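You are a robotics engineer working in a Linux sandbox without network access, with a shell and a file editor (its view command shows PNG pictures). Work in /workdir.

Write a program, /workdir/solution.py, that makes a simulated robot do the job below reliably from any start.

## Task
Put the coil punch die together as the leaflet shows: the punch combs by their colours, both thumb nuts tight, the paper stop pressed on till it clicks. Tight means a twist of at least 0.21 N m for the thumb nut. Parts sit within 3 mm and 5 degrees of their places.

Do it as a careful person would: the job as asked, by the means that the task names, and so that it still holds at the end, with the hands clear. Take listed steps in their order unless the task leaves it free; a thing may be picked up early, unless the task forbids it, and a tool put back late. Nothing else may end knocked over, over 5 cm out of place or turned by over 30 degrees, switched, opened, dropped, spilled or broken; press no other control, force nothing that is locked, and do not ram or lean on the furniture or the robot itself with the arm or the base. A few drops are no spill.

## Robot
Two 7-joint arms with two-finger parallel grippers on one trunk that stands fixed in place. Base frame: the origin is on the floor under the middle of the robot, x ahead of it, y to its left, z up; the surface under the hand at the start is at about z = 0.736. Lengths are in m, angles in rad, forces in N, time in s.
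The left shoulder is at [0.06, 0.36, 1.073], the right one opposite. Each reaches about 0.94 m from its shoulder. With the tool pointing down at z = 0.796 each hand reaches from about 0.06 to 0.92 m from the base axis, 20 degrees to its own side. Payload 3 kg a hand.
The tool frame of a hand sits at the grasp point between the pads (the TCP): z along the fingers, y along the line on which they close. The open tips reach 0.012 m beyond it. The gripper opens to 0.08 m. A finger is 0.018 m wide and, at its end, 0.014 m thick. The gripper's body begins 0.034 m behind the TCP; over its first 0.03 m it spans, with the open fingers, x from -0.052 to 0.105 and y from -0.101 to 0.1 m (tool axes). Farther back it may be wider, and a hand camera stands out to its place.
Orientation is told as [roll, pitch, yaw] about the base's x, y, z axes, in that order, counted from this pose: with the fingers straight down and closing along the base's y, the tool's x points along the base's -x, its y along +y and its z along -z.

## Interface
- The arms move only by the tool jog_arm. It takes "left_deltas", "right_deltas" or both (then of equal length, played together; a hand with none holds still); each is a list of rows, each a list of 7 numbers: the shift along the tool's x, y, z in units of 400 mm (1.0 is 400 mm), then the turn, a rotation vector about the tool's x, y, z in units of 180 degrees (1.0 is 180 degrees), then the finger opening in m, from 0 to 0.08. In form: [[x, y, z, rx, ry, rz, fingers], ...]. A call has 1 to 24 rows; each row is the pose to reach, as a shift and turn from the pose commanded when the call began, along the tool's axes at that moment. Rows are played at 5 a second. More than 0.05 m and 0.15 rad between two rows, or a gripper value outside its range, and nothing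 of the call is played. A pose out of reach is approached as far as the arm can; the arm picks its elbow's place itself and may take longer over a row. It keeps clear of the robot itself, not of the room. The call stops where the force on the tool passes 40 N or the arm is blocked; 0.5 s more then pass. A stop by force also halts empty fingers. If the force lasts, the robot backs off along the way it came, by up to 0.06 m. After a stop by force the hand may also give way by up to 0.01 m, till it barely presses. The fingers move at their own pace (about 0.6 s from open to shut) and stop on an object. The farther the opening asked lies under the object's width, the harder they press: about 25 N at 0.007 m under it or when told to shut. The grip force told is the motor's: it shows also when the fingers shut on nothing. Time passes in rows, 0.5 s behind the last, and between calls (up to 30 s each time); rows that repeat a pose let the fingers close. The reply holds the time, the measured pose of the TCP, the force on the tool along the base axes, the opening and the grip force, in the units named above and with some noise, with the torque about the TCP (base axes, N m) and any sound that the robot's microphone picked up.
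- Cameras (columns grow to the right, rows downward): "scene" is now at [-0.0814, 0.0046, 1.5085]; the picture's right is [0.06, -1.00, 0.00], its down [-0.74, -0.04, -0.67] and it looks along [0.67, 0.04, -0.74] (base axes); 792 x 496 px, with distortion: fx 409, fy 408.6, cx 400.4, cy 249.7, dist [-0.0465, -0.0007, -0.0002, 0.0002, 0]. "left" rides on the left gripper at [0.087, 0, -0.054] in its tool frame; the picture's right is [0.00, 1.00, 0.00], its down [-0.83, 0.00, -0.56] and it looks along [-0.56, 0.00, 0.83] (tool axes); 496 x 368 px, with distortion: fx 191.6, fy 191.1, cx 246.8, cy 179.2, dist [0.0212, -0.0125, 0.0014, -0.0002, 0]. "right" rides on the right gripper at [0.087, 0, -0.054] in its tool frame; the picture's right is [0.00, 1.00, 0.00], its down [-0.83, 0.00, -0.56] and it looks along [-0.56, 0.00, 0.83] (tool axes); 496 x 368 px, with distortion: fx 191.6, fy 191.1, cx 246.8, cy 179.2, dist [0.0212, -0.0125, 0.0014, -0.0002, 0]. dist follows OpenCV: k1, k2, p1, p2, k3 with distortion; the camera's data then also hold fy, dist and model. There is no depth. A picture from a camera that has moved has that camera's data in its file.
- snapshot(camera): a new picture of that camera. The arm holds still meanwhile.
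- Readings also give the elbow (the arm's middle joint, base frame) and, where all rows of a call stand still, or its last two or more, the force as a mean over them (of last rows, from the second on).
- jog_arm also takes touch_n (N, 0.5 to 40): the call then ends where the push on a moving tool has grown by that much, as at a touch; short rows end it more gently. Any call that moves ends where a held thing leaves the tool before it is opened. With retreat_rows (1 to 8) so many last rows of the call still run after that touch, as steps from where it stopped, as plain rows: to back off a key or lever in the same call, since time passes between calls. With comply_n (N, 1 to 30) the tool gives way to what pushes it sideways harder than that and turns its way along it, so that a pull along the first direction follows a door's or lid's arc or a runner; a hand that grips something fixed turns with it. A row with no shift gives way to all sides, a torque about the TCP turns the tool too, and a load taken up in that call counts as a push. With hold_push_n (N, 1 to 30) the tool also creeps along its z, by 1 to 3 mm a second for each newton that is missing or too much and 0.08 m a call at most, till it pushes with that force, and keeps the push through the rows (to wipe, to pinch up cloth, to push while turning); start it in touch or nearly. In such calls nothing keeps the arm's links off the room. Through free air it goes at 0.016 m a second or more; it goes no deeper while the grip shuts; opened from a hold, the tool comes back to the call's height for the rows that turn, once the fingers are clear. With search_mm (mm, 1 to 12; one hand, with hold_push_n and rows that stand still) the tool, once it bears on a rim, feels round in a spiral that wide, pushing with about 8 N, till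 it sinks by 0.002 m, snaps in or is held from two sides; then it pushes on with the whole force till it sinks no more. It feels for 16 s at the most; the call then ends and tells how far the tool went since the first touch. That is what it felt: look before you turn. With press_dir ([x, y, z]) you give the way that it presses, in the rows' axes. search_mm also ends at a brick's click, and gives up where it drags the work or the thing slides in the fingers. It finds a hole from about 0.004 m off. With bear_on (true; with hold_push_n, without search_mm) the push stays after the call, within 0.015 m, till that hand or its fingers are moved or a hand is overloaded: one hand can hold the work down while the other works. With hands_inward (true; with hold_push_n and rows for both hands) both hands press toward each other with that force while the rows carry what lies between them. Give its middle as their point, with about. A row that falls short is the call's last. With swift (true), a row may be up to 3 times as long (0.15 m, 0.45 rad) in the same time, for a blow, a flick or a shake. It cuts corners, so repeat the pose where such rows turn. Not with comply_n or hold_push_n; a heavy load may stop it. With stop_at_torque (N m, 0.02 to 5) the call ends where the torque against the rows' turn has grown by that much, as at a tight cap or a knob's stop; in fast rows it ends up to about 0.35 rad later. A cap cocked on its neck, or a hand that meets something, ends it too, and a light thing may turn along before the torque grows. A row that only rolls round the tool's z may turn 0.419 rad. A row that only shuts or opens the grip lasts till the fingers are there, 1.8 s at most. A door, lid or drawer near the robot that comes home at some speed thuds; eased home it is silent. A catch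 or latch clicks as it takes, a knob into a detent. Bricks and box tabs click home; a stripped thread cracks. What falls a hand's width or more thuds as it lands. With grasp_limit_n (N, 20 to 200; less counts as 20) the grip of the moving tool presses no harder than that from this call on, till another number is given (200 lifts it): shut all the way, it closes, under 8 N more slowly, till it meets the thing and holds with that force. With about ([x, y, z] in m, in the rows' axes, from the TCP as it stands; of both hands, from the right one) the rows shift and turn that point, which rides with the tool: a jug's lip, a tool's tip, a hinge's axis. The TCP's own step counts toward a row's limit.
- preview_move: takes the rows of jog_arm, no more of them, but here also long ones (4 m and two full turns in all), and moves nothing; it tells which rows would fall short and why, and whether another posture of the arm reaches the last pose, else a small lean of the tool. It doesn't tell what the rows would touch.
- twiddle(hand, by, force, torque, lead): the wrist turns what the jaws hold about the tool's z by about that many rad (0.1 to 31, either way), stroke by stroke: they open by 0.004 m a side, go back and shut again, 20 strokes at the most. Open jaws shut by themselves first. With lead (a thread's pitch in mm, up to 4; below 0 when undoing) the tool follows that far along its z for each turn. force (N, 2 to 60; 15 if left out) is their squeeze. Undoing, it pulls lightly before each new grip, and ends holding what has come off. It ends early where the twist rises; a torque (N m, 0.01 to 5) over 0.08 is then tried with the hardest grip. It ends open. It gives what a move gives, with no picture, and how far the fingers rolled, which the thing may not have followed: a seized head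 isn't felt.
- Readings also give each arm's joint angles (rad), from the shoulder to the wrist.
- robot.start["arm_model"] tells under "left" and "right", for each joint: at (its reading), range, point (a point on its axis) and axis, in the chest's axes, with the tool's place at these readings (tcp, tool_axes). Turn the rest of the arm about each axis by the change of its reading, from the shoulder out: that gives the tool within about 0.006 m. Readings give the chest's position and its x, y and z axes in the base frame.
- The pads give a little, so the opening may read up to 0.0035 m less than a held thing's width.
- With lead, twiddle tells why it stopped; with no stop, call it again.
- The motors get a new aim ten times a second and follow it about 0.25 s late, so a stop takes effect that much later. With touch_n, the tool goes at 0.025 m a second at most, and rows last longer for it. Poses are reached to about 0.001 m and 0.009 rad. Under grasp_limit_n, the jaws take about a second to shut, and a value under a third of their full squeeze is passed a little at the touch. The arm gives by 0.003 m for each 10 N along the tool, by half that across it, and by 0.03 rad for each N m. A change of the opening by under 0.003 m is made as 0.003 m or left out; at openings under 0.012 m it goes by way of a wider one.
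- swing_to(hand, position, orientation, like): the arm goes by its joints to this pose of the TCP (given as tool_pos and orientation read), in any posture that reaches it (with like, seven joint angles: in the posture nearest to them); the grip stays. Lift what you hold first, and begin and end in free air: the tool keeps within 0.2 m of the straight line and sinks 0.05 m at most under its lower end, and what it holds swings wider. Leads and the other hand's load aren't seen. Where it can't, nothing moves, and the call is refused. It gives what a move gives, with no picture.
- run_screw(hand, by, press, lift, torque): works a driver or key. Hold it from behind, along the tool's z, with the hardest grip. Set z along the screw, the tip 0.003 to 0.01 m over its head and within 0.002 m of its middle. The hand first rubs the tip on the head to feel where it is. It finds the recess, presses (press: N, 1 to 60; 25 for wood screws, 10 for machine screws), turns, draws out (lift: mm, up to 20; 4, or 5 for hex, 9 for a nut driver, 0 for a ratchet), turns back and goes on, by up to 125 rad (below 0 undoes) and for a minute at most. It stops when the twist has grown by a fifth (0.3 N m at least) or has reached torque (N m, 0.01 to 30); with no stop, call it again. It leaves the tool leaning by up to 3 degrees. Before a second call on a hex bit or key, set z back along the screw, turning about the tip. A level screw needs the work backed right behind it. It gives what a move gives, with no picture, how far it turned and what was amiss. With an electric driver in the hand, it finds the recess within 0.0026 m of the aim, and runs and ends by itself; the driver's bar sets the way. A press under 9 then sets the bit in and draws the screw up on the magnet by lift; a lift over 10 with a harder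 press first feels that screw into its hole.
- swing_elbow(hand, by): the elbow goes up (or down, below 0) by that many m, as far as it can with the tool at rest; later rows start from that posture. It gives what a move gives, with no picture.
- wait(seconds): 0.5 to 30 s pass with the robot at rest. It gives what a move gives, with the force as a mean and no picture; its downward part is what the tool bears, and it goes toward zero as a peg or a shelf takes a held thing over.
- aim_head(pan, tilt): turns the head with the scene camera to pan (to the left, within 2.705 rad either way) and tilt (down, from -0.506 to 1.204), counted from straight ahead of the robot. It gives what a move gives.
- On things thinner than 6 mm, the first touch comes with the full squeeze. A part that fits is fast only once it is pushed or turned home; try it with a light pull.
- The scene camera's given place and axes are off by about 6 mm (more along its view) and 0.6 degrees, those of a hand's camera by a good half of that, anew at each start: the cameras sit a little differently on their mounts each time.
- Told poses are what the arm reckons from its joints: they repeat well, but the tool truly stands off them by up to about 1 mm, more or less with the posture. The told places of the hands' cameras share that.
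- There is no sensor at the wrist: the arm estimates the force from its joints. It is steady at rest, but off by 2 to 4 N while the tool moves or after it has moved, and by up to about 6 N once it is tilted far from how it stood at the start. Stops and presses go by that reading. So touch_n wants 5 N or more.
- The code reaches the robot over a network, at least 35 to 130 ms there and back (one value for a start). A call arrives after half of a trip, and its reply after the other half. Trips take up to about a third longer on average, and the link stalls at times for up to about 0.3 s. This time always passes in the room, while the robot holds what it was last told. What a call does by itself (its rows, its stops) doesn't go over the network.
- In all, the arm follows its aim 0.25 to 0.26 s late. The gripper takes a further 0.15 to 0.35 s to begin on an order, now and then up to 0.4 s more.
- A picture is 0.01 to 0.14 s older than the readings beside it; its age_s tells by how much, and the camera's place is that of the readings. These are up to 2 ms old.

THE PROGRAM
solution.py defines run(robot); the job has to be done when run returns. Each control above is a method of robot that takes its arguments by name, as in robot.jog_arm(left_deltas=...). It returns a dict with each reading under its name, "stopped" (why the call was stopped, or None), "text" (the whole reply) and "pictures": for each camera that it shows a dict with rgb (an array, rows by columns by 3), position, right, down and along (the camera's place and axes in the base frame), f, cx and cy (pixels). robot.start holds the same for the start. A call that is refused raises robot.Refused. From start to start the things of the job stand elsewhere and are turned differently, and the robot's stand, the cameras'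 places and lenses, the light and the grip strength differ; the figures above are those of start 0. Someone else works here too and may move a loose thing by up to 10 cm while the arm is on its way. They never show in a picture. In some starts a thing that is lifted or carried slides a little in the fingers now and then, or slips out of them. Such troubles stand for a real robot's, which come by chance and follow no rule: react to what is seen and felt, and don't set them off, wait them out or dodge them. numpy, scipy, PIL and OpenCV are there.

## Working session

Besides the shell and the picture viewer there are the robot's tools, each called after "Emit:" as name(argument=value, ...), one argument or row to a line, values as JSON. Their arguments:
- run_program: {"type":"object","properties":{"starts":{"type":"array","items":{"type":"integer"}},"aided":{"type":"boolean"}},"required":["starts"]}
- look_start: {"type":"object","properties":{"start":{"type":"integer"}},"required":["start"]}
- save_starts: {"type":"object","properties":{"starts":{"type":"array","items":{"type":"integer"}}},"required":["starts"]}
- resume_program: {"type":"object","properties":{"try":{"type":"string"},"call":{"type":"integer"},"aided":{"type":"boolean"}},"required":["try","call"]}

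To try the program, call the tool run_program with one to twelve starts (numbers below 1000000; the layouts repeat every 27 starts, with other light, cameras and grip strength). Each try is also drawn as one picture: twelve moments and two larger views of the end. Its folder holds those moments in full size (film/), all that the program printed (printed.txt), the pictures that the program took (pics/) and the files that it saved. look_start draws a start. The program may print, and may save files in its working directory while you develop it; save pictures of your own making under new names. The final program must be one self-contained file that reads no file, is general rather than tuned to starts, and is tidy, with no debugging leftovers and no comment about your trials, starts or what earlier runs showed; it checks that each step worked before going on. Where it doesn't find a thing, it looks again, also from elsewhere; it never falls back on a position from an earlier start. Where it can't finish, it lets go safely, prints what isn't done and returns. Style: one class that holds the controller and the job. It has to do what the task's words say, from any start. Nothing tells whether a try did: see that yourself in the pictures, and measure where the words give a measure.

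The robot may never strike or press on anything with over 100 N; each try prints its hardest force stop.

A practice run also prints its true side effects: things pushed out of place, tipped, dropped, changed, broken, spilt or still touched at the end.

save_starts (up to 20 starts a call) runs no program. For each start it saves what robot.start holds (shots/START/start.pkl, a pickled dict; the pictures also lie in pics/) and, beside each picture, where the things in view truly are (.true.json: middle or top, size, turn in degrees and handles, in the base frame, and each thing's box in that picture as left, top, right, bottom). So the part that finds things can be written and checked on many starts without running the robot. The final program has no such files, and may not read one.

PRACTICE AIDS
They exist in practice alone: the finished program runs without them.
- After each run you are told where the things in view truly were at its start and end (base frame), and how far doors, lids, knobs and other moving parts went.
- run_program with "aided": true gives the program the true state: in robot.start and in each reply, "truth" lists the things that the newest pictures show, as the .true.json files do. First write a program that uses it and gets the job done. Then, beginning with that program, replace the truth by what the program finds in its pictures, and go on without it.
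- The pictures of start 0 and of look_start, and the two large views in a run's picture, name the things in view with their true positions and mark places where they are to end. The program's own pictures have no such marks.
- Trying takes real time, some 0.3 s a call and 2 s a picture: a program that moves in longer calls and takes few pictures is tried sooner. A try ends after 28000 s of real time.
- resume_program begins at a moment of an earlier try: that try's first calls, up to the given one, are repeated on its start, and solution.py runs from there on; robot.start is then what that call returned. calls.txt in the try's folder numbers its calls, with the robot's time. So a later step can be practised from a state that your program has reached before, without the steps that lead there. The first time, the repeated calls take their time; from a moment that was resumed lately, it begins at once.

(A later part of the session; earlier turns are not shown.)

```bash
cd /workdir && cat src/vis.py src/kin.py
```

```text
# ---------------------------------------------------------------- shapes and their edges
# An edge row holds: place, direction, the normals of its two faces, their widths, 'shows only as an outline',
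# and how telling the point is for a first search.

def box_edges(half, spacing):
    rows = []
    for k, sa, sb in itertools.product(range(3), (-1, 1), (-1, 1)):
        a, b, E = (k + 1) % 3, (k + 2) % 3, np.eye(3)
        span = half[k] - min(2 * MM, half[k] / 2)
        count = int(np.clip(2 * span / spacing + 1, 2, 40))
        rows += [np.r_[s * E[k] + sa * half[a] * E[a] + sb * half[b] * E[b], E[k], sa * E[a], sb * E[b],
                       2 * half[b], 2 * half[a], 0, count ** -0.7] for s in np.linspace(-span, span, count)]
    return np.array(rows)


def rod_edges(half, spacing):
    radius, count = half[0], 12 if half[0] < 3 * MM else 28
    sides = zip(spokes(count), spokes(count, -0.5), spokes(count, 0.5))
    heights = np.linspace(-1, 1, max(2, int(2 * half[2] / spacing))) * (half[2] - MM)
    rows = [np.r_[radius * out + h * Z, Z, before, after, 1, 1, 1, min(0.25, radius * 100)]
            for out, before, after in sides for h in heights]
    if radius > 2 * MM:
        rows += [np.r_[radius * out + k * half[2] * Z, np.cross(Z, out), k * Z, out, 2 * radius, 2 * half[2], 0, 0.2]
                 for out in spokes(int(2 * np.pi * radius / spacing)) for k in (-1, 1)]
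    return np.array(rows)


def hole(centre, diameter, facing=1):
    """The edge rows of a bore's mouth, given in mm."""
    return np.array([np.r_[(centre + diameter / 2 * out) * MM, np.cross(Z, out), facing * Z, facing * Z, 1, 1, 0,
                           0.2 if diameter > 5 else 1e-4] for out in spokes(max(8, int(diameter * 2)))])


def stroke(start, end, spacing, facing=Z):
    """The edge rows of a straight line on a face, given in mm."""
    start, end = np.array(start, float), np.array(end, float)
    count = int(norm(end - start) / spacing) + 1
    return np.array([np.r_[(start + (k + 0.5) / count * (end - start)) * MM, unit(end - start), facing, facing,
                           1, 1, 0, 0.05] for k in range(count)])


def shape(solids, marks=(), spacing=2.0, unseen=(), **more):
    """A rigid thing: its solids and the edges to be looked for. Unseen solids block views and hands only."""
    edges = []
    for s in solids:
        rows = rod_edges(s[12:15], min(spacing, 2.5) * MM) if s[15] else box_edges(s[12:15], spacing * MM)
        rows[:, :12] = (rows[:, :12].reshape(-1, 4, 3) @ s[:9].reshape(3, 3).T).reshape(-1, 12)
        rows[:, :3] += s[9:12]
        edges.append(rows)
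    every, edges = np.array([*solids, *unseen]), np.vstack([*edges, *marks])
    edges = edges[distance(every, edges[:, :3] + 0.3 * MM * (edges[:, 6:9] + edges[:, 9:12])).min(0) > -0.25 * MM]
    hull = np.vstack([corners(s) for s in every])
    order = np.argsort(np.random.default_rng(0).exponential(1 / edges[:, 15]))
    return Record(solids=every, edges=edges[order], hull=hull, radius=norm(hull).max(), **more)


def facing_eye(edges, eyes):
    """For eyes in a shape's axes: how squarely each edge's two faces are seen, and whether the edge shows."""
    facing = np.stack([eyes @ n.T - (n * edges[:, :3]).sum(1) for n in (edges[:, 6:9], edges[:, 9:12])], -1)
    facing /= norm(eyes)[:, None, None]
    return facing, np.where(edges[:, 14] > 0, facing[..., 0] * facing[..., 1] < 0, np.maximum(*facing.T).T > 0.05)


def seen_edges(form, T, view, others):
    """The edge points of a shape at pose T that this view can show, in the shape's axes, and their trust."""
    eye = view.T[:3, 3]
    own_eye = apply(inv(T), eye)
    facing, shows = (a[0] for a in facing_eye(form.edges, own_eye[None]))
    width = facing * form.edges[:, 12:14] * view.focal / norm(own_eye)
    trust = np.where(((width > 0.4) & (width < 3)).any(1) & (form.edges[:, 14] == 0), 0.25, 1.0)
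    world = apply(T, form.edges[:, :3])
    shows[shows] = in_picture(view, *project(view, world[shows]))
    shows[shows] = ~hidden(view.robot, world[shows], eye, -1.5 * MM)
    shows[shows] = ~hidden(np.vstack([placed(form.solids, T), others]), world[shows], eye)
    return form.edges[shows, :3], form.edges[shows, 3:6], trust[shows]


# ---------------------------------------------------------------- pictures

def project(view, P):
    """Pixels of base-frame points, and the points in the camera's axes."""
    C = (P - view.T[:3, 3]) @ view.T[:3, :3]
    return C[..., :2] / np.maximum(C[..., 2:], 1e-3) * view.focal + view.centre, C


def rays(view, uv):
    return unit(np.concatenate([(uv - view.centre) / view.focal, np.ones_like(uv[..., :1])], -1) @ view.T[:3, :3].T)


def in_picture(view, uv, C, border=5):
    within = (uv > border) & (uv < view.size - 1 - border)
    return (C[..., 2] > 0.02) & within[..., 0] & within[..., 1]


def sample(image, uv, how=cv2.INTER_LINEAR):
    """The image's values at any array of pixels; zero outside it."""
    count = uv.size // 2
    width = 64 if count < 100000 else 4096
    grid = np.zeros((count // width + 1, width, 2), np.float32)
    grid.reshape(-1, 2)[:count] = uv.reshape(-1, 2)
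    out = cv2.remap(image, grid, None, how)
    return out.reshape((-1,) + image.shape[2:])[:count].reshape(uv.shape[:-1] + image.shape[2:])


def edge_normals(view, P, D):
    """Pixels of edge points, the edges' normals there, and how the pixels' shift along them follows the points."""
    uv, C = project(view, P)
    xy, d = C[..., :2] / C[..., 2:], D @ view.T[:3, :3]
    along = unit(d[..., :2] - xy * d[..., 2:])
    n = np.stack([-along[..., 1], along[..., 0]], -1)
    slope = np.concatenate([n, -(n * xy).sum(-1, keepdims=True)], -1) * view.focal / C[..., 2:]
    return uv, n, slope @ view.T[:3, :3].T


def find_edges(view, uv, n, reach):
    """How far along its normal the picture's edge lies from each pixel, and how clear that edge is (0 to 1)."""
    steps = np.arange(-reach - 1, reach + 1.01, 0.5)
    line = uv[:, None] + steps[:, None] * n[:, None]
    gx, gy = sample(view.gx, line, cv2.INTER_CUBIC), sample(view.gy, line, cv2.INTER_CUBIC)
    nx, ny = n[:, :1, None], n[:, 1:, None]
    change, aslant = norm(gx * nx + gy * ny), norm(gx * ny - gy * nx)
    strength = (np.maximum(change - aslant, 0) * sample(view.gain, line))[:, 1:-1]
    before, mid, after = change[:, :-2], change[:, 1:-1], change[:, 2:]
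    worth = np.sqrt(strength) * ((mid >= before) & (mid > after)) * np.exp(-0.5 * (steps[1:-1] / reach) ** 2)
    rows, best = np.arange(len(uv)), worth.argmax(1)
    before, mid, after, strength = (a[rows, best] for a in (before, mid, after, strength))
    shift = steps[1:-1][best] + 0.25 * np.clip((after - before) / np.maximum(2 * mid - before - after, 1e-9), -1, 1)
    return shift, (worth[rows, best] > 0) * strength ** 2 / (strength ** 2 + 9)


def pixel_grid(view, step):
    return np.stack(np.meshgrid(*[np.arange((step - 1) / 2, k, step) for k in view.size]), -1)


def make_view(picture, camera, robot):
    """A picture made ready for measuring; robot holds the solids of the arms as they stood."""
    rgb = picture['rgb'].astype(np.float32) / 255
    told = frame(picture['position'], rotation(np.array([picture[k] for k in ('right', 'down', 'along')]).T))
    view = Record(camera=camera, focal=float(picture['f']), centre=np.array([picture['cx'], picture['cy']]),
                  size=np.array(rgb.shape[1::-1]), told=told, T=told @ camera.error, robot=robot, maps={})
    lens, ideal = (np.array([[view.focal, 0, picture['cx']], [0, fy, picture['cy']], [0, 0, 1]])
                   for fy in (picture.get('fy', view.focal), view.focal))
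    grid = cv2.initUndistortRectifyMap(lens, np.array(picture.get('dist', np.zeros(5)), float), None, ideal,
                                       tuple(view.size), cv2.CV_32FC1)
    rgb = np.clip(cv2.remap(rgb, *grid, cv2.INTER_CUBIC, borderMode=cv2.BORDER_REPLICATE), 0.005, None)
    uv, eye = pixel_grid(view, 4), view.T[:3, 3]
    covered = hidden(robot, eye + rays(view, uv).reshape(-1, 3), eye, -1.5 * MM).reshape(uv.shape[:2])
    view.clear = 1 - cv2.resize(np.float32(covered), tuple(view.size))
    if camera.name == 'scene':
        white = 0.75 * np.median(rgb[rgb.min(-1) >= np.percentile(rgb.min(-1), 85)], 0)
    else:
        hand = rgb[cv2.erode(1 - view.clear, np.ones((15, 15))) > 0.9]
        white = np.median(hand[hand.min(-1) >= np.median(hand.min(-1))], 0)
    light = cv2.GaussianBlur((rgb / white) ** 2.2, (0, 0), 0.6)
    view.rgb = light ** (1 / 2.2)
    view.gx, view.gy = (cv2.Sobel(light, cv2.CV_32F, k, 1 - k, ksize=3) / 8 for k in (1, 0))
    view.gain = (norm(light) + 0.03) ** -0.55
    view.gain /= np.median(norm(view.gx) * view.gain)
    return view


def grain(view, blur):
    """A map of the picture's edges: their direction as a doubled angle (two channels), and where it is clear."""
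    if blur not in view.maps:
        xx, yy, xy = ((a * b).sum(-1) * view.gain ** 2 for a, b in ((view.gx, view.gx), (view.gy, view.gy),
                                                                     (view.gx, view.gy)))
        power = xx + yy
        scale = view.clear / (np.sqrt(power * cv2.dilate(power, np.ones((5, 5)))) + 25)
        view.maps[blur] = np.dstack([cv2.GaussianBlur(a * scale, (0, 0), blur) * (1 + blur / 2)
                                     for a in (xx - yy, 2 * xy)] + [view.clear])
    return view.maps[blur]


# ---------------------------------------------------------------- fitting shapes to pictures

def belief(T, shift, tilt, spin=None, axes=np.eye(3)):
    """An expected pose with its weight, from how far it may be shifted (mm) and turned (rad) along the axes."""
    spread = np.r_[np.ones(3) * shift * MM, np.ones(3) * tilt if spin is None else [tilt, tilt, spin]]
    both = np.kron(np.eye(2), axes)
    return T, both @ np.diag(spread ** -2.0) @ both.T


def solids_of(things):
    return np.vstack([placed(t.form.solids, t.T) for t in things] + [np.zeros((0, 16))])


def adjust(things, beliefs, views, others=(), reaches=((5, 4, 3), (2, 2, 1.5)), sway=None, cameras=()):
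    """Moves the things till their edges lie on the pictures' edges, as far as the beliefs about them allow.

    sway tells for each view by how many mm it may be out of its place; the cameras' mounts are fitted as well.
    """
    sway = np.zeros(len(views)) if sway is None else np.ones(len(views)) * sway
    swayed = np.zeros((len(views), 6))
    first_view, first_camera = 6 * len(things), 6 * (len(things) + len(views))
    size = first_camera + 6 * len(cameras)
    for group in reaches:
        around = [solids_of([o for o in (*things, *others) if o is not t]) for t in things]
        sights = [(i, j, *seen_edges(t.form, t.T, v, around[i])) for i, t in enumerate(things)
                  for j, v in enumerate(views)]
        for reach in group:
            pulls = [(offset(t.T, T), weight) for t, (T, weight) in zip(things, beliefs)]
            pulls += [(-now, belief(None, s + 1e-3, (s + 1e-3) * 0.003)[1]) for now, s in zip(swayed, sway)]
            pulls += [(offset(c.error, np.eye(4)), belief(None, 6, 0.01)[1]) for c in cameras]
            held, blocks = block_diag(*[weight for _, weight in pulls]), []
            for i, j, P, D, trust in sights:
                if len(P):
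                    T, view = things[i].T, views[j]
                    P = apply(T, P)
                    uv, n, slope = edge_normals(view, P, D @ T[:3, :3].T)
                    shift, clear = find_edges(view, uv, n, reach)
                    of_view = -np.c_[slope, np.cross(P - view.T[:3, 3], slope)]
                    J, at = [slope, np.cross(P - T[:3, 3], slope), of_view], [6 * i, first_view + 6 * j]
                    for k, camera in enumerate(cameras):
                        if camera is view.camera:
                            J.append(of_view @ np.kron(np.eye(2), view.told[:3, :3]))
                            at.append(first_camera + 6 * k)
                    blocks.append((np.hstack(J), (np.array(at)[:, None] + np.arange(6)).ravel(), shift,
                                   clear * trust * 2 / np.sqrt(1 + len(P) / 100)))
            step = np.zeros(size)
            for width in (reach, 0.4 * reach, 0.25 * reach):
                H, g = held.copy(), held @ np.concatenate([way for way, _ in pulls])
                for J, at, shift, weight in blocks:
                    weighted = J.T * (weight / (1 + ((shift - J @ step[at]) / width) ** 2) ** 2)
                    H[np.ix_(at, at)] += weighted @ J
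                    g[at] += weighted @ shift
                step = np.linalg.solve(H, g)
            step = step.reshape(-1, 6)
            for t, move in zip(things, step):
                t.T = nudged(t.T, move)
            for camera, move in zip(cameras, step[first_camera // 6:]):
                camera.error = nudged(camera.error, move)
            swayed += step[len(things):len(things) + len(views)]
            for view, move, s in zip(views, swayed, sway):
                if s or cameras:
                    view.T = nudged(view.told @ view.camera.error, move)


def edge_agreement(form, T, views, others):
    """The share of a shape's visible edges that the pictures show, and how many edge points were in view."""
    hits = count = 0
    for view in views:
        P, D, trust = seen_edges(form, T, view, others)
        if len(P):
            shift, clear = find_edges(view, *edge_normals(view, apply(T, P), D @ T[:3, :3].T)[:2], 1.5)
            hits += (trust * clear * np.exp(-0.5 * (shift / 0.6) ** 2)).sum()
            count += trust.sum()
    return hits / (count + 5), count


def sweep(form, turns, places, views, blur, points=60):
    """How well a shape's edges suit the pictures, for each of its turns (poses) at each of the places."""
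    hits, count = np.zeros((2, len(places), len(turns)), np.float32)
    for view in views:
        eyes = np.einsum('nji,nj->ni', turns[:, :3, :3], view.T[:3, 3] - places.mean(0) - turns[:, :3, 3])
        shows = facing_eye(form.edges, eyes)[1]
        shows[:, 0] |= ~shows.any(1)
        which, row = np.nonzero(shows & (shows.cumsum(1) <= points))
        P, D = (np.einsum('nij,nj->ni', turns[which, :3, :3], form.edges[row, k:k + 3]) for k in (0, 3))
        P += turns[which, :3, 3]
        n = edge_normals(view, P + places.mean(0), D)[1]
        doubled = np.float32([n[:, 0] ** 2 - n[:, 1] ** 2, 2 * n[:, 0] * n[:, 1]])
        starts = np.searchsorted(which, np.arange(len(turns)))
        lens = np.array([[view.focal, 0, view.centre[0]], [0, view.focal, view.centre[1]], [0, 0, 1]]) @ view.T[:3, :3].T
        A, B = np.float32(lens @ P.T), np.float32((places - view.T[:3, 3]) @ lens.T)
        chunk = max(1, 200000 // len(P))
        for k in range(0, len(places), chunk):
            u, v, w = A[:, None] + B[k:k + chunk].T[:, :, None]
            w = np.maximum(w, 1e-3)
            found = sample(grain(view, blur), np.stack([u / w, v / w], -1), cv2.INTER_NEAREST)
            hits[k:k + chunk] += np.add.reduceat(found[..., 0] * doubled[0] + found[..., 1] * doubled[1], starts, 1)
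            count[k:k + chunk] += np.add.reduceat(found[..., 2], starts, 1)
    return hits / (count + points / 2)


# ---------------------------------------------------------------- the robot's own shape

DOWN = frame(R=np.diag([-1.0, 1.0, -1.0]))
LENS = frame([0.087, 0, -0.054], Rotation.from_matrix([[0, -0.827, -0.562], [1, 0, 0], [0, -0.562, 0.827]]).as_matrix())
PALM = np.array([box((0, 0, -44), (40, 204, 20)), box((0, 0, -82), (52, 204, 56)), box((-40, 0, -61), (25, 35, 37))])
CAMERA_BODY = np.array([box((90, 0, -64), (27, 28, 27), turn(Y, -0.6)), box((55, 0, -81), (56, 12, 12), turn(Y, -0.35))])
TRUNK = box((-110, 0, 1100), (200, 200, 1000))
WRIST = np.array([rod((0, 0, -190), 92, 160), box((0, -60, -133), (50, 64, 46))])


def finger_solids(opening):
    inner = opening / MM / 2
    return np.array([solid for s in (-1, 1) for solid in (
        box((0, s * (inner + 7), 3), (18, 14, 18)), box((0, s * (inner + 14), -11), (19, 11, 26), turn(X, s * 0.5)),
        box((0, s * (inner + 19), -27), (21, 14, 16)))])


def surface_points(solids, spacing):
    """Points that cover the surfaces of the solids, edges and corners included."""
    out = []
    for s in solids:
        half = s[12:15]
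        G = np.stack(np.meshgrid(*[np.linspace(-h, h, int(np.ceil(2 * h / spacing)) + 1) for h in half]), -1)
        G = G[(np.abs(G) > half - 1e-9).any(-1)]
        if s[15]:
            G[:, :2] *= (np.abs(G[:, :2]).max(1) / np.maximum(norm(G[:, :2]), 1e-9))[:, None]
        out.append(G @ s[:9].reshape(3, 3).T + s[9:12])
    out = np.vstack(out)
    return out[distance(np.asarray(solids), out).min(0) > -0.5 * MM]


BODY_POINTS = np.vstack([surface_points(PALM[:1], 8 * MM), surface_points(np.vstack([PALM[1:], WRIST]), 16 * MM),
                         surface_points(np.vstack([PALM[2:], CAMERA_BODY]), 8 * MM)])
FINGER_POINTS = surface_points(finger_solids(0.02), 4.7 * MM)


def finger_points(opening):
    return FINGER_POINTS + np.sign(FINGER_POINTS[:, 1:2]) * Y * (opening - 0.02) / 2


def make_arm(model, chest):
    """One arm's joint axes and tool pose in the base frame, at the model's readings."""
    axes = unit(np.array(model['axis']) @ chest[:3, :3].T)
    points = apply(chest, model['point'])
    cross = np.array([np.cross(np.eye(3), a) for a in axes])
    tool = chest @ frame(model['tcp'], Rotation.from_matrix(np.array(model['tool_axes']).T).as_matrix())
    low, high = np.array(model['range']).T + [[0.15, 0.1, 0.15, 0.35, 0.15, 0.12, 0.15], [-0.12] * 7]
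    return Record(at=np.array(model['at']), axes=axes, points=points, cross=cross, tool=tool, low=low, high=high)


def forward(arm, q):
    """For rows of joint angles: the tool poses, and the joints' points and axes."""
    T = np.tile(np.eye(4), (len(q), 1, 1))
    points, axes = np.empty((2, len(q), 7, 3))
    for j in range(7):
        points[:, j], axes[:, j] = T[:, :3, :3] @ arm.points[j] + T[:, :3, 3], T[:, :3, :3] @ arm.axes[j]
        angle = (q[:, j] - arm.at[j])[:, None, None]
        T[:, :3, :3] = T[:, :3, :3] @ (np.eye(3) + np.sin(angle) * arm.cross[j]
                                       + (1 - np.cos(angle)) * (arm.cross[j] @ arm.cross[j]))
        T[:, :3, 3] = points[:, j] - T[:, :3, :3] @ arm.points[j]
    return T @ arm.tool, points, axes


EASY_JOINTS = np.array([0.0, 0.3, 0.0, 1.8, 0.0, 0.9, -0.8])
JOINT_UNEASE = np.array([0.25, 0.1, 0.7, 0.0, 0.25, 0.1, 0.08])


def inverse(arm, goals, q, easing=0.5, rounds=36):
    """Joint angles that reach the goal poses, found from the rows q, and whether they do."""
    q = np.array(q, float)
    low, high = arm.low, arm.high
    for k in range(rounds):
        T, points, axes = forward(arm, q)
        miss = np.c_[goals[:, :3, 3] - T[:, :3, 3], 0.3 * rotvec(goals[:, :3, :3] @ T[:, :3, :3].transpose(0, 2, 1))]
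        if k == rounds - 1 or (k > 2 and not easing and np.abs(miss).max() < 1e-4):
            break
        J = np.concatenate([np.cross(axes, T[:, None, :3, 3] - points), 0.3 * axes], -1)
        wish = easing * (k < rounds - 8) * JOINT_UNEASE * (EASY_JOINTS - q)
        J *= np.where((q <= low) | (q >= high), 0.15, 1.0)[..., None] if k % 3 else 1.0
        rest = miss - (wish[:, None] @ J)[:, 0]
        step = wish + (J @ np.linalg.solve(J.transpose(0, 2, 1) @ J + 1e-4 * np.eye(6), rest[..., None]))[..., 0]
        q = np.clip(q + step * np.minimum(1, 0.5 / (np.abs(step).max(1, keepdims=True) + 1e-9)), low, high)
    return q, norm(miss) < 0.7 * MM


def unease(arm, q):
    """How awkward postures are: far from an easy one, or near the joints' ends."""
    room = np.minimum(q - arm.low, arm.high - q)
    return (JOINT_UNEASE * (q - EASY_JOINTS) ** 2).sum(-1) + (np.maximum(0.3 - room, 0) ** 2).sum(-1) * 8


LINK_RADII = np.array([0.085] * 3 + [0.08] + [0.07] * 4 + [0.065, 0.06, 0.055])


def link_balls(arm, q):
    """Middles of balls that cover the arm from the upper arm to the wrist: postures x balls x 3."""
    T, points, _ = forward(arm, q)
    shoulder, elbow, wrist = points[:, 1], points[:, 3], points[:, 5]
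    flange = T[:, :3, 3] - 0.207 * T[:, :3, 2]
    return np.stack([shoulder + s * (elbow - shoulder) for s in (0.4, 0.7, 1.0)]
                    + [elbow + s * (wrist - elbow) for s in (0.2, 0.4, 0.6, 0.8, 1.0)]
                    + [(wrist + flange) / 2, flange, flange + 0.04 * T[:, :3, 2]], 1)


def between(a, b, diameter):
    """A solid cylinder from one point to another."""
    R = Rotation.align_vectors([unit(b - a)], [Z])[0].as_matrix()
    return placed(rod((0, 0, 0), diameter, norm(b - a) / MM), frame((a + b) / 2, R))[0]


def arm_solids(arm, q, T, opening):
    """The solids of an arm and its hand that can come in a camera's way."""
    joints = forward(arm, q[None])[1][0]
    links = [between(joints[1], joints[3], 150), between(joints[3], joints[5], 130),
             between(joints[5], apply(T, -0.207 * Z), 110)]
    return np.vstack([links, placed(np.vstack([finger_solids(opening), PALM, WRIST]), T)])
```

```bash
cd /workdir && cat src/find.py
```

```text
# ---------------------------------------------------------------- finding things

ANY = (-999, -998, 998, 999)
COLOURS = {  # hue, saturation and brightness: each counts fully between its middle numbers
    'green': ((122, 137, 153, 163), (0.15, 0.3, 1, 2), (0.1, 0.25, 0.85, 1.2)),
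    'wood': ((8, 18, 44, 54), (0.22, 0.33, 0.62, 0.75), (0.2, 0.4, 9, 10)),
    'orange': ((7, 14, 25, 32), (0.48, 0.62, 1, 2), (0.15, 0.35, 9, 10)),
    'blue': ((204, 214, 240, 260), (0.3, 0.45, 1, 2), (0.15, 0.3, 9, 10)),
    'yellow': ((30, 39, 52, 65), (0.45, 0.75, 1, 2), (0.25, 0.5, 9, 10)),
    'red': ((-25, -10, 8, 15), (0.35, 0.52, 1, 2), (0.2, 0.4, 9, 10)),
    'gold': ((27, 34, 48, 60), (0.45, 0.75, 1, 2), (0.25, 0.5, 9, 10)),
    'black': (ANY, (-1, 0, 0.35, 0.55), (-1, 0, 0.33, 0.55)),
    'slate': (ANY, (-1, 0, 0.2, 0.35), (0.05, 0.15, 0.55, 0.9)),
    'steel': (ANY, (-1, 0, 0.1, 0.22), (0.35, 0.6, 9, 10)),
    'white': (ANY, (-1, 0, 0.11, 0.2), (0.55, 0.85, 9, 10))}

SEARCH = {  # in mm: the grid's step, the radius that shows the colour, the radius tried, the heights of the middle
    'leaflet': (16, 70, 200, 135, 135), 'shoe': (6, 25, 80, 9, 9), 'plate': (4, 14, 115, 5, 30), 'pan': (4, 10, 75, 8, 30),
    'comb': (3, 5, 7, 7, 36), 'ring': (3, 9, 7, 2, 13), 'sleeve': (3, 7, 7, 9, 15), 'nut': (3, 9, 8, 5, 16),
    'stop': (3, 7, 10, 9, 19)}
SWEEP = {'leaflet': (4, 40), 'shoe': (2, 100), 'plate': (1.4, 60), 'pan': (1.4, 60)}
CLEAR_RATING = 0.55
FIXTURES = ('leaflet', 'board', 'rack', 'shoe')


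def likeness(view, colour):
    """A map of how much each pixel has the colour, with a second channel for where the picture is clear."""
    if colour not in view.maps:
        hsv = cv2.cvtColor(view.rgb, cv2.COLOR_RGB2HSV)
        hsv[..., 0] -= 360 * (hsv[..., 0] > 300)
        like = np.prod([np.interp(hsv[..., k], ends, (0, 1, 1, 0)) for k, ends in enumerate(COLOURS[colour])], 0)
        view.maps[colour] = np.float32(np.dstack([like * view.clear, view.clear]))
    return view.maps[colour]


def colour_votes(views, colour, P, solids, plain=None):
    """How well each point shows the colour in the pictures where none of the solids hides it.

    plain tells for an eye and its rays which of them end on a backdrop that cannot mislead.
    """
    total = np.zeros((len(P), 2), np.float32)
    for view in views:
        eye = view.T[:3, 3]
        uv, C = project(view, P)
        inside = np.flatnonzero(in_picture(view, uv, C))
        if plain is None:
            inside = inside[~hidden(solids, P[inside], eye)]
        elif len(inside):
            coarse = pixel_grid(view, 4)
            ways = rays(view, coarse).reshape(-1, 3)
            depth = 2 * first_hits(solids, eye, eye + 2 * ways)
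            depth = np.where(plain(eye, ways), depth, 0).reshape(coarse.shape[:2])
            inside = inside[norm(C[inside]) < depth[tuple(np.int32(uv[inside, ::-1] / 4 + 0.125).T)] + 3 * MM]
        total[inside] += sample(likeness(view, colour), uv[inside]) * np.minimum(0.3 / norm(C[inside]), 1)[:, None]
    return total[:, 0] / (total[:, 1] + 0.2)


def within(polygon, P):
    """How far inside a convex, anticlockwise polygon the points lie."""
    along = unit(np.roll(polygon, -1, 0) - polygon)
    inward = np.c_[-along[:, 1], along[:, 0]]
    return (P[..., :2] @ inward.T - (polygon * inward).sum(1)).min(-1)


def grid_over(region, step):
    return np.stack(np.meshgrid(*[np.arange(a, b, step) for a, b in zip(region.min(0), region.max(0))], indexing='ij'), -1)


def bare_table(views, known, table, region):
    """The points of the region where the pictures show the bare table top, on a 5 mm grid."""
    grid = grid_over(region, 5 * MM)
    P = np.c_[grid.reshape(-1, 2), np.full(grid.size // 2, table)]
    solids, shoe = solids_of(known), next(t for t in known if t.form is SHOE)
    near = P[np.abs(norm(P - shoe.T[:3, 3]) - 0.15) < 0.03]
    for view in views:
        uv = project(view, near[~hidden(solids, near, view.T[:3, 3])])[0]
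        tint = view.rgb / view.rgb.sum(-1, keepdims=True)
        seen = sample(tint, uv[sample(view.clear, uv) > 0.9])
        seen = seen[seen[:, 0] < 0.32]
        like = norm(tint - np.median(seen, 0)) < 0.028 if len(seen) > 80 else None
        view.maps['table'] = np.float32(np.dstack([view.clear * (like & (view.rgb.sum(-1) > 1.2)), view.clear])
                                        if like is not None else np.zeros(tint.shape[:2] + (2,)))
    return grid, colour_votes(views, 'table', P, solids).reshape(grid.shape[:2]) > 0.45


def table_outline(grid, bare, inside):
    """The corners of the stretch of table that is joined to the point inside."""
    labels = cv2.connectedComponents(cv2.morphologyEx(np.uint8(bare), cv2.MORPH_OPEN, np.ones((4, 4))))[1]
    close = labels[(norm(grid - inside[:2]) < 0.3) & (labels > 0)]
    kept = np.flatnonzero(np.bincount(close) > 100)
    hull = cv2.convexHull(np.float32(grid[np.isin(labels, kept)]))
    return cv2.approxPolyDP(hull, 4 * MM, True)[:, 0].astype(float)


def colour_patches(form, views, known, table, region, count):
    """Where the thing's colour shows most: for each patch, the places where the thing's middle may be."""
    step, core, tried, lowest, highest = np.array(SEARCH[form.kind]) * MM
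    solids = solids_of(known)
    grid = grid_over(region, step)
    floor = np.where(within(region, grid) > -0.01, height_map(solids, table)[cells_of(grid)], np.float32(table + 1))
    misleading = solids_of([t for t in known if t.form.kind not in FIXTURES[1:]])

    def plain(eye, ways):
        ends = eye + ways * (eye[2] - table) / np.maximum(-ways[:, 2:], 0.05)
        return (within(region, ends) > 0) & ~hidden(misleading, ends, eye, -2 * MM)

    if form.kind in FIXTURES:
        levels, fits = np.array([table + lowest]), (floor < table + 0.05)[None]
    else:
        near = np.ones((2 * round(min(form.radius, 0.06) * 0.7 / step) + 1,) * 2)
        levels = table + np.arange(lowest, 50 * MM if form.radius < 0.05 else 32 * MM, 4 * MM)
        fits = ((levels[:, None, None] > cv2.erode(floor, np.ones((5, 5))) + MM)
                & (levels[:, None, None] < cv2.dilate(np.minimum(floor, table + 38 * MM), near) + highest + 2 * MM))
    P = np.stack(np.broadcast_arrays(grid[..., 0], grid[..., 1], levels[:, None, None]), -1)
    if form is LEAFLET:
        yield P[fits & (P[..., 0] > 0.7)]
        return
    votes = np.zeros(fits.shape, np.float32)
    votes[fits] = colour_votes(views, form.colour, P[fits], solids, plain)
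    blurred = [np.array([cv2.GaussianBlur(v, (0, 0), width / step) for v in votes])
               for width in (0.6 * core, 1.2 * form.radius)]
    worth = (blurred[0] - (form.radius < 0.05) * blurred[1]) * fits
    for _ in range(count):
        peak = np.unravel_index(worth.argmax(), worth.shape)
        if worth[peak] < 0.08:
            return
        apart = norm((P - P[peak])[..., :2])
        patch = (apart <= tried) & (worth > (0.3 if form.kind in FIXTURES else 0.5) * worth[peak]) & (np.abs(P[..., 2] - P[peak][2]) < 9 * MM)
        yield P[patch][np.argsort(-worth[patch])[:900]]
        worth[apart < max(tried, 1.6 * min(tried, 0.01))] = 0


def orientations(form, leaning):
    """The turns in which a thing is looked for: those in which it rests on a level surface, or any."""
    if form.kind in FIXTURES + ('plate', 'pan'):
        half = np.pi if form.kind in ('plate', 'pan') else 2 * np.pi
        rolls = {'pan': (np.pi / 2, np.pi, -np.pi / 2), 'plate': (-0.25, 0.25)}.get(form.kind, (0,)) if leaning else (0,)
        slopes = (-0.1, 0.1) * (leaning and form.kind not in FIXTURES)
        leans = [turn(X, a) for a in rolls] + [turn(Y, a) for a in slopes]
        headings = np.arange(*((-0.6, 0.6) if form.kind == 'leaflet' else (0, half)), 0.007 / form.radius)
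        return np.array([turn(Z, a) @ lean for a in headings for lean in leans])
    last = 90 if form.kind in ('ring', 'sleeve') else 180
    out = []
    for tilt in np.radians(np.arange(0, last + 1, 18 if leaning else 90)):
        spins = [0] if form.kind != 'comb' else np.arange(0, 3.1, np.pi / (9 if leaning else 2 if tilt % np.pi else 15))
        headings = np.linspace(0, 2 * np.pi, max(1, round(np.sin(tilt) * (20 if leaning else 30))), endpoint=False)
        out += [turn(Z, a) @ turn(Y, tilt) @ turn(Z, b) for a in headings for b in spins]
    return np.array(out)


def loose_belief(thing, shift=4.0):
    """A weak belief that a thing is where it was last seen; fixtures stay level."""
    if thing.form.kind in FIXTURES:
        return belief(thing.T, [5 * shift, 5 * shift, shift / 2], 0.001, 0.1)
    return belief(thing.T, shift, 0.2)


def rating(thing, views, solids):
    """How well the pictures bear a thing out, by its edges and its colour; 0 to 1."""
    body = thing.form.solids[0]
    inner = apply(thing.T, body[9:12] + (corners(body) - body[9:12]) * np.array([[[0.72]], [[0.55]]])).reshape(-1, 3)
    coloured = colour_votes(views, thing.form.colour, inner, solids).mean()
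    return edge_agreement(thing.form, thing.T, views, solids)[0] * min(1, 0.35 + coloured)


def plausibility(thing, known, table):
    """How well a loose thing could rest at its pose, neither sunk into others nor afloat; 0 to 1."""
    P = apply(thing.T, np.vstack([thing.form.hull, thing.form.edges[:200, :3]]))
    gaps = distance(solids_of(known), P).min(0, initial=1.0)
    for slots in (placed(SLOTS, t.T) for t in known if t.form is BOARD):
        gaps[distance(slots, P).min(0) < 0] = 0
    gap = np.minimum(gaps, P[:, 2] - table).min()
    return 1 / (1 + (max(-gap - 1.5 * MM, gap - 2.5 * MM, 0) / (5 * MM)) ** 2)


def hole_evidence(T, views, solids):
    """Above zero if the pictures show the paper stop's hole and groove where the pose puts them, else below."""
    total = 0.0
    for view, end in itertools.product(views, (-1, 1)):
        eye = apply(inv(T), view.T[:3, 3])
        side = np.array([apply(turn(Z, a), unit(eye * [1, 1, 0])) for a in np.linspace(-0.6, 0.6, 7)])
        face, groove = end * 19.6 * MM * Z, 10.1 * MM * side + end * 4 * MM * Z
        for mark, beside, squarely, gain in (
                (face[None], face + 7 * MM * spokes(8), end * unit(eye - face)[2], 1),
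                (groove, np.vstack([groove + 2.5 * MM * Z, groove - 2.5 * MM * Z]), norm(unit(eye)[:2]) - 0.4, 8)):
            P = apply(T, np.vstack([mark, beside]))
            uv, C = project(view, P)
            shown = in_picture(view, uv, C) & ~hidden(np.vstack([solids, view.robot]), P, view.T[:3, 3])
            if squarely > 0.15 and shown.all():
                light = sample(view.rgb, uv).mean(-1)
                darker = 1 - light[:len(mark)].mean() / light[len(mark):].mean()
                total -= end * np.clip(gain * darker - 0.15, -0.3, 0.8) * squarely * min(0.2 / norm(C[0]), 1.5)
    return total


def best_views(views, point, solids, count):
    """The views that show most of what lies round a point."""
    around, worth = point + 8 * MM * spokes(6) + 3 * MM * Z, []
    for view in views:
        uv, C = project(view, around)
        shown = sample(view.clear, uv) * in_picture(view, uv, C) * ~hidden(solids, around, view.T[:3, 3])
        worth.append(shown.mean() * view.focal / norm(C[0]))
    return [views[k] for k in np.argsort(worth)[::-1][:count] if worth[k] > 0]


def look_alikes(form):
    """Steps from a pose to others that are easily mistaken for it."""
    quarter = [turn(Z, k * np.pi / 2) for k in (1, 2, 3)]
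    over = [turn(axis, k * np.pi / 2) for axis in (X, Y) for k in (1, -1)] + [turn(X, np.pi)]
    slid = {'plate': X * 6.2, 'pan': X * 5, 'leaflet': Y * 105}.get(form.kind)
    if slid is not None:
        return [frame(k * slid * MM) for k in (-2, -1, 1, 2)]
    if form.kind == 'comb':
        return quarter[:1] + over + [a @ quarter[0] for a in over]
    return {'shoe': quarter[1:2], 'sleeve': over[:3:2], 'ring': []}.get(form.kind, over)


def fitted(form, T, views, known, table):
    """A thing fitted to the pictures from this pose on, with its rating."""
    thing = Record(form=form, T=T)
    reaches = ((10, 7), (4, 3), (2, 1.5)) if form.kind in FIXTURES else ((4, 3), (2, 1.5))
    adjust([thing], [loose_belief(thing)], views, known, reaches if form.radius > 0.05 else ((3, 2, 1.5),))
    if form is STOP and hole_evidence(thing.T, views, solids_of(known)) < 0:
        thing.T = thing.T @ turn(X, np.pi)
    thing.rating = rating(thing, views, solids_of(known))
    if form.kind not in FIXTURES:
        thing.rating *= plausibility(thing, known, table)
    return thing


def best_rated(things):
    return max(things, key=lambda t: t.rating)


def likeliest(form, places, views, known, table, leaning):
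    """The pose at one of these places that the pictures bear out best, as a thing with its rating."""
    turns = orientations(form, leaning) @ frame(-form.solids[0, 9:12])
    if form is not LEAFLET:
        views = best_views(views, places[0], solids_of(known), 8 if form.kind in FIXTURES else 5)
        places = places[:max(20, 90000 // len(turns))]
    scores = sweep(form, turns, places, views, *SWEEP.get(form.kind, (1.0, 60)))
    found = []
    for _ in range(4):
        i, j = np.unravel_index(scores.argmax(), scores.shape)
        found.append(fitted(form, frame(places[i]) @ turns[j], views, known, table))
        alike = norm((turns[:, :3, :3] - turns[j, :3, :3]).reshape(-1, 9)) < min(0.02 / form.radius, 0.55)
        scores[np.ix_(norm(places - places[i]) < 2.5 * SEARCH[form.kind][0] * MM, alike)] = -1
    best = best_rated(found)
    if best.rating < 0.15:
        return best
    return best_rated([best] + [fitted(form, best.T @ step, views, known, table) for step in look_alikes(form)])


def wooden_slab(form, views, known, table, region):
    """The board or the rack, found by the footprint that its wood leaves on the table."""
    grid = grid_over(region, 5 * MM)
    P = np.c_[grid.reshape(-1, 2), np.full(grid.size // 2, table + 10 * MM)]
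    wood, bare = (colour_votes(views, colour, P, solids_of(known)).reshape(grid.shape[:2]) for colour in ('wood', 'table'))
    taken = height_map(solids_of([t for t in known if t.form.kind in FIXTURES]), table)[cells_of(grid)] > table + MM
    votes = np.float32(np.where(taken, -1, wood - bare) * (within(region, grid) > 0))
    near = np.stack(np.meshgrid(*[np.arange(-42, 43) * 5 * MM] * 2, [0], indexing='ij'), -1)[:, :, 0]
    peaks = []
    for heading in np.radians(np.arange(0, 180, 4)):
        outside = (np.abs(apply(turn(Z, -heading), near))[..., :2] - form.solids[0, 12:14]).max(-1)
        kernel = np.select([outside < -0.03, outside < 0, outside < 0.02], [0.3, 1, -1], 0)
        score = cv2.filter2D(votes, -1, np.float32(kernel), borderType=cv2.BORDER_CONSTANT)
        for _ in range(2):
            place = grid[np.unravel_index(score.argmax(), score.shape)]
            peaks.append((score.max(), frame([*place, table]) @ turn(Z, heading)))
            score[norm(grid - place) < 0.15] = -np.inf
    found = []
    for _, T in sorted(peaks, key=lambda peak: -peak[0]):
        if len(found) < 3 and all(norm((T - t.T)[:3, 3]) > 0.12 for t in found):
            close = best_views(views, T[:3, 3] + 0.03 * Z, solids_of(known), 8)
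            found.append(best_rated([fitted(form, T @ turn(Z, k * np.pi / 2), close, known, table)
                                     for k in range(4 if form is BOARD else 2)]))
    return best_rated(found)


def detect(form, count, views, known, table, region):
    """The likeliest things of this shape in the region, the best first."""
    tries = []
    for places in colour_patches(form, views, known, table, region, count + 6):
        tries.append((likeliest(form, places, views, known, table, False), places))
        if len(distinct([t for t, _ in tries if t.rating > CLEAR_RATING])) >= count:
            break
    tries.sort(key=lambda pair: -pair[0].rating)
    leaning = [likeliest(form, places, views, known, table, True) for thing, places in tries[:count + 2]
               if form.kind not in FIXTURES and 0.08 < thing.rating < CLEAR_RATING]
    return distinct([t for t, _ in tries] + leaning)


def distinct(things):
    """The things by their rating, without those that are a second guess at the same one."""
    things = sorted(things, key=lambda t: -t.rating)
    return [t for k, t in enumerate(things)
            if all(norm(t.T[:3, 3] - o.T[:3, 3]) > max(0.017, t.form.radius / 2) for o in things[:k])]
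```

```bash
cd /workdir && cat src/plan.py
```

```text
# ---------------------------------------------------------------- planning: holds, postures and paths

PAD_MIDDLE, PAD_HALF = 3 * MM, 9 * MM
REVERSIBLE = ('ring', 'sleeve')
PAD_CORNERS = np.vstack([corners(s) for s in finger_solids(0.02)[::3]])


def ground_of(things, table):
    """What the arms must keep clear of: height maps by their sideways margin in mm, and the tall solids."""
    solids = solids_of(things)
    heights = height_map(solids, table)
    tall = [corners(s)[:, 2].max() > table + 0.06 for s in solids]
    return Record(table=table, tall=solids[tall], heights=heights, maps={r: widened(heights, r) for r in (1, 4, 14)})


def room(heights, poses, points):
    """For each pose, how far the lowest of the points that ride on it lies above the map."""
    gaps, points = np.empty(len(poses), np.float32), np.float32(points)
    chunk = 300000 // len(points)
    for k in range(0, len(poses), chunk):
        T = np.float32(poses[k:k + chunk])
        P = points @ T[:, :3, :3].transpose(0, 2, 1) + T[:, None, :3, 3]
        gaps[k:k + chunk] = (P[..., 2] - heights[cells_of(P)]).min(1)
    return gaps


def raised(T, height):
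    return frame(Z * height) @ T


def levelled(form, T):
    """The same pose of a round thing, spun about its own axis so that its y is level."""
    across = np.cross(Z, T[:3, 2])
    if not form.solids[0, 15] or norm(across) < 0.02:
        return T
    return frame(T[:3, 3], np.c_[np.cross(unit(across), T[:3, 2]), unit(across), T[:3, 2]])


def symmetries(form):
    """The turns that leave a shape as it is."""
    count = 24 if form.solids[0, 15] else 2
    flips = (0, np.pi) if form.kind in REVERSIBLE else (0,)
    return np.array([turn(Z, k * 2 * np.pi / count) @ turn(Y, flip) for flip in flips for k in range(count)])


def faces_of(form):
    """Where the jaws can close on a shape: a frame whose y is the closing line, the width, the half sizes of the
    face that the pads meet (along x and z), and a penalty."""
    body = form.solids[0]
    half, middle = body[12:15], frame(body[9:12])
    faces = [(middle, 2 * half[1], 0 if body[15] else half[0], half[2], 0)]
    if form.kind == 'comb':
        top, tip, across = half[2], form.hull[:, 2].min(), turn(Z, np.pi / 2)
        faces += [(across, 2 * half[0], half[1], half[2], 0.4),
                  (frame(Z * (tip - top) / 2) @ across, 21.5 * MM, 0, (-tip - top) / 2, 3)]
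        faces += [(frame(Z * (top + tip) / 2) @ turn(X, a) @ turn(Y, np.pi / 2), top - tip, 0, 4 * MM, 2)
                  for a in (-np.pi / 2, np.pi / 2)]
    return faces


def holds_of(form):
    """The ways to hold a shape: tool poses in its axes, the widths held, how poor each is, and its family."""
    long, rows = form.radius > 0.05, []
    leans = np.arange(-60, 61, 5) if long else np.arange(*(-100, 101) if form.kind in REVERSIBLE else (-180, 180), 10)
    for family, (face, lean) in enumerate(itertools.product(faces_of(form), np.radians(leans))):
        origin, width, half_u, half_w, penalty = face
        spots = np.stack(np.meshgrid(np.arange(-half_u, half_u + 1e-6, MM), 0, np.arange(MM / 2 - half_w, half_w, MM)),
                         -1).reshape(-1, 3)
        tool = turn(Y, lean) @ DOWN
        for u, w in itertools.product(np.arange(-3, 4) * (6 if long else 3) * MM,
                                      np.arange(half_w + 5.5 * MM, -half_w - 5 * MM, -1.5 * MM)):
            if np.array([u, 0, w]) @ tool[:3, 2] > 3 * MM:
                continue
            touch = np.clip((PAD_HALF - np.abs((spots - [u, 0, w]) @ tool[:3, :3]).max(1)) / (3 * MM), 0, 1)
            extent = np.sqrt(touch.sum()) if half_u else touch.sum() * (3 if form is RING else 1)
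            pose = origin @ frame([u, 0, w]) @ tool @ frame(-PAD_MIDDLE * Z)
            if extent > 4.5 and distance(form.solids, apply(pose, BODY_POINTS[::5])).min() > 6 * MM:
                lopsided = abs(touch @ spots[:, 0]) / touch.sum()
                rows.append((pose, width, penalty + 8 / extent + (2 * lopsided + abs(u)) / (30 * MM), family))
    return Record(**dict(zip(('poses', 'widths', 'costs', 'families'), map(np.array, zip(*rows)))))


def postures(arm, ground, poses, start=None):
    """The easiest posture for each tool pose that keeps the links clear, and its cost (infinite without one)."""
    q, cost = np.zeros((len(poses), 7)), np.full(len(poses), np.inf)
    wrists = poses[:, :3, 3] - 0.207 * poses[:, :3, 2]
    near = np.flatnonzero(norm(wrists - arm.points[1]) < 0.83)
    seeds = [(0, 0), (0.8, -1.2), (-0.8, 1.2)]
    for seed in ([] if start is None else [start]) + [EASY_JOINTS + [0, 0, a, 0, b, 0, 0] for a, b in seeds]:
        if not len(near):
            break
        rows = np.tile(seed, (len(near), 1))
        if seed is not start:
            rest = forward(arm, rows[:1])[0][0, :3, :3].T @ poses[near, :3, :3]
            roll = seed[6] + np.arctan2(rest[:, 1, 0] - rest[:, 0, 1], rest[:, 0, 0] + rest[:, 1, 1])
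            rows[:, 6] = np.clip((roll + np.pi) % (2 * np.pi) - np.pi, arm.low[6], arm.high[6])
        found, reached = inverse(arm, poses[near], rows)
        costs = np.where(reached & (link_room(arm, ground, found) > 0), unease(arm, found), np.inf)
        better = costs < cost[near]
        q[near[better]], cost[near[better]] = found[better], costs[better]
        near = near[cost[near] > 0.8]
    return q, cost


def link_room(arm, ground, q):
    """How far the arm's links stay from the table, from tall things and from the robot's trunk."""
    balls = link_balls(arm, q)
    tall = distance(np.vstack([ground.tall, TRUNK]), balls.reshape(-1, 3)).min(0).reshape(len(q), -1)
    return (np.minimum(balls[..., 2] - ground.table - 0.03, tall - 0.01) - LINK_RADII).min(1)


def hand_costs(ground, poses, widths, spare, drop, care):
    """How cramped the hand is at each pose (infinite where it can't be), and by how much it must stay higher.

    The fingers need room to open by spare; a thing may be let go up to drop above its place.
    """
    cost, lift = np.full(len(poses), np.inf), np.zeros(len(poses))
    pointing = (poses[:, 2, 2] < 0.2) & (np.abs(poses[:, 2, 1]) < 0.5)
    for width in np.unique(widths):
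        left = np.flatnonzero(pointing & (widths == width))
        opened = finger_points(width + spare)
        tips = PAD_CORNERS + np.sign(PAD_CORNERS[:, 1:2]) * Y * (width - 0.02) / 2
        for margin, points, gap in ((1, tips, 0.8), (4, BODY_POINTS[::9], 3), (1, finger_points(width), 0.8),
                                    (1, opened, 0.8), (4, BODY_POINTS, 3)):
            lift[left] = np.maximum(lift[left], care * gap * MM - room(ground.maps[margin], poses[left], points))
            left = left[lift[left] <= drop]
        near_fingers = room(ground.maps[4], poses[left], opened[::2]) + lift[left] < 0
        near_body = room(ground.maps[14], poses[left], BODY_POINTS[::4]) + lift[left] < 8 * MM
        cost[left] = (0.5 * near_fingers + 0.3 * near_body + 0.7 * lift[left] / (drop + MM)
                      + 0.5 * (1 + poses[left, 2, 2]) + 2 * np.abs(poses[left, 2, 1]))
    return cost, lift


def hold_options(hands, ground, form, holds, T, spare, drop=0.0, care=1.0):
    """For each hand and each hold of a thing at pose T: the cost, the tool's pose and the arm's posture."""
    poses = (levelled(form, T) @ symmetries(form))[:, None] @ holds.poses
    count = poses.shape[:2]
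    cramped, lift = (a.reshape(count) for a in hand_costs(ground, poses.reshape(-1, 4, 4),
                                                          np.tile(holds.widths, count[0]), spare, drop, care))
    poses[..., 2, 3] += lift
    turns, which = np.nonzero(np.isfinite(cramped))
    _, first, group = np.unique(turns * 1000 + holds.families[which], return_index=True, return_inverse=True)
    options = {}
    for hand in hands:
        q, awkward = postures(hand.arm, ground, poses[turns[first], which[first]])
        cost, rows = np.full(count, np.inf), np.zeros(count + (7,))
        cost[turns, which], rows[turns, which] = cramped[turns, which] + 0.35 * awkward[group], q[group]
        best = cost.argmin(0), np.arange(count[1])
        options[hand.name] = Record(costs=cost[best], poses=poses[best], postures=rows[best], lifts=lift[best])
    return options


def best_transfer(hands, holds, source, target):
    """The cheapest way for one hand to take a thing at the source and leave it at the target, or None."""
    totals = np.array([holds.costs + source[h.name].costs + target[h.name].costs for h in hands])
    i, k = np.unravel_index(totals.argmin(), totals.shape)
    if not np.isfinite(totals[i, k]):
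        return None
    start, end = source[hands[i].name], target[hands[i].name]
    return Record(hand=hands[i], cost=totals[i, k], width=holds.widths[k], hold=holds.poses[k], take=start.poses[k],
                  take_posture=start.postures[k], leave=end.poses[k], leave_posture=end.postures[k], drop=end.lifts[k])


def tool_pose(yaw, pitch):
    return turn(Z, yaw) @ turn(Y, pitch) @ DOWN


def near_posture(arm, T, q):
    """The posture next to q that reaches the pose, or None."""
    found, reached = inverse(arm, T[None], q[None], 0)
    return found[0] if reached[0] else None


def straightened(arm, a, b):
    """Postures in short steps from a to b along which the tool keeps to a straight line as far as it can."""
    ends = forward(arm, np.array([a, b]))[0][:, :3, 3]
    count = int(max(np.abs(b - a)[:6].max() / 0.7, abs(b[6] - a[6]) / 1.6, norm(ends[1] - ends[0]) / 0.35)) + 1
    shares = np.arange(1, count + 1)[:, None] / count
    q = a + shares * (b - a)
    poses = forward(arm, q)[0]
    poses[:, :3, 3] = ends[0] + shares * (ends[1] - ends[0])
    found, reached = inverse(arm, poses, q, 0)
    return list(np.where((reached & (np.abs(found - q).max(1) < 0.6))[:, None], found, q))


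def route(arm, ground, points, start, goal):
    """Postures that lead from start to goal with the links and the points on the tool clear, or None."""
    def detours(q):
        T = forward(arm, q[None])[0][0]
        inward = unit((arm.points[1] - T[:3, 3]) * [1, 1, 0])
        found = [near_posture(arm, frame(up * Z + back * inward) @ T, q) for up, back in (
            (0.04, 0), (0.09, 0), (0.15, 0), (0.05, 0.08), (0.12, 0.15), (0.22, 0.1), (0.25, 0.25))]
        return [q] + [f for f in found if f is not None]

    def leg(a, b):
        if a is b:
            return []
        stops = straightened(arm, a, b)
        q = np.vstack([np.linspace(c, d, 25)[1:] for c, d in zip([a] + stops, stops)])
        gaps = room(ground.maps[14], forward(arm, q)[0], points)
        needed = np.minimum(np.linspace(0, 40 * MM, len(q)), np.linspace(40 * MM, 0, len(q))).clip(None, 12 * MM)
        return stops if (gaps > needed).all() and link_room(arm, ground, q[3:-3]).min() > -0.01 else None

    direct = leg(start, goal)
    if direct is not None:
        return direct
    outs = [(q, stops) for q in detours(start) for stops in [leg(start, q)] if stops is not None]
    ins = [(q, stops) for q in detours(goal) for stops in [leg(q, goal)] if stops is not None]
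    for i, j in sorted(itertools.product(range(len(outs)), range(len(ins))), key=lambda ij: (max(ij), sum(ij))):
        middle = leg(outs[i][0], ins[j][0])
        if middle is not None:
            return outs[i][1] + middle + ins[j][1]
    return None


def viewpoints(hand, ground, solids, point, distances):
    """The tool poses from which a hand's camera has the point in plain view, with their postures and costs."""
    poses, costs = [], []
    for (k, away), yaw, pitch in itertools.product(enumerate(distances), np.arange(12) * np.pi / 6, (-0.25, 0.1, 0.45)):
        camera = tool_pose(yaw, pitch) @ LENS @ turn(X, -0.2)
        camera[:3, 3] = point - away * camera[:3, 2]
        if not hidden(solids, point[None] + 4 * MM * Z, camera[:3, 3])[0]:
            poses.append(camera @ turn(X, 0.2) @ inv(LENS))
            costs.append(0.5 * k)
    poses, costs = np.reshape(poses, (-1, 4, 4)), np.array(costs)
    free = room(ground.maps[14], poses, np.vstack([BODY_POINTS[::2], finger_points(0.08)[::3]])) > 25 * MM
    q, awkward = postures(hand.arm, ground, poses[free])
    return [Record(hand=hand, T=T, q=row, cost=cost, way=unit(apply(T, LENS[:3, 3]) - point))
            for T, row, cost in zip(poses[free], q, costs[free] + 0.3 * awkward) if np.isfinite(cost)]
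```

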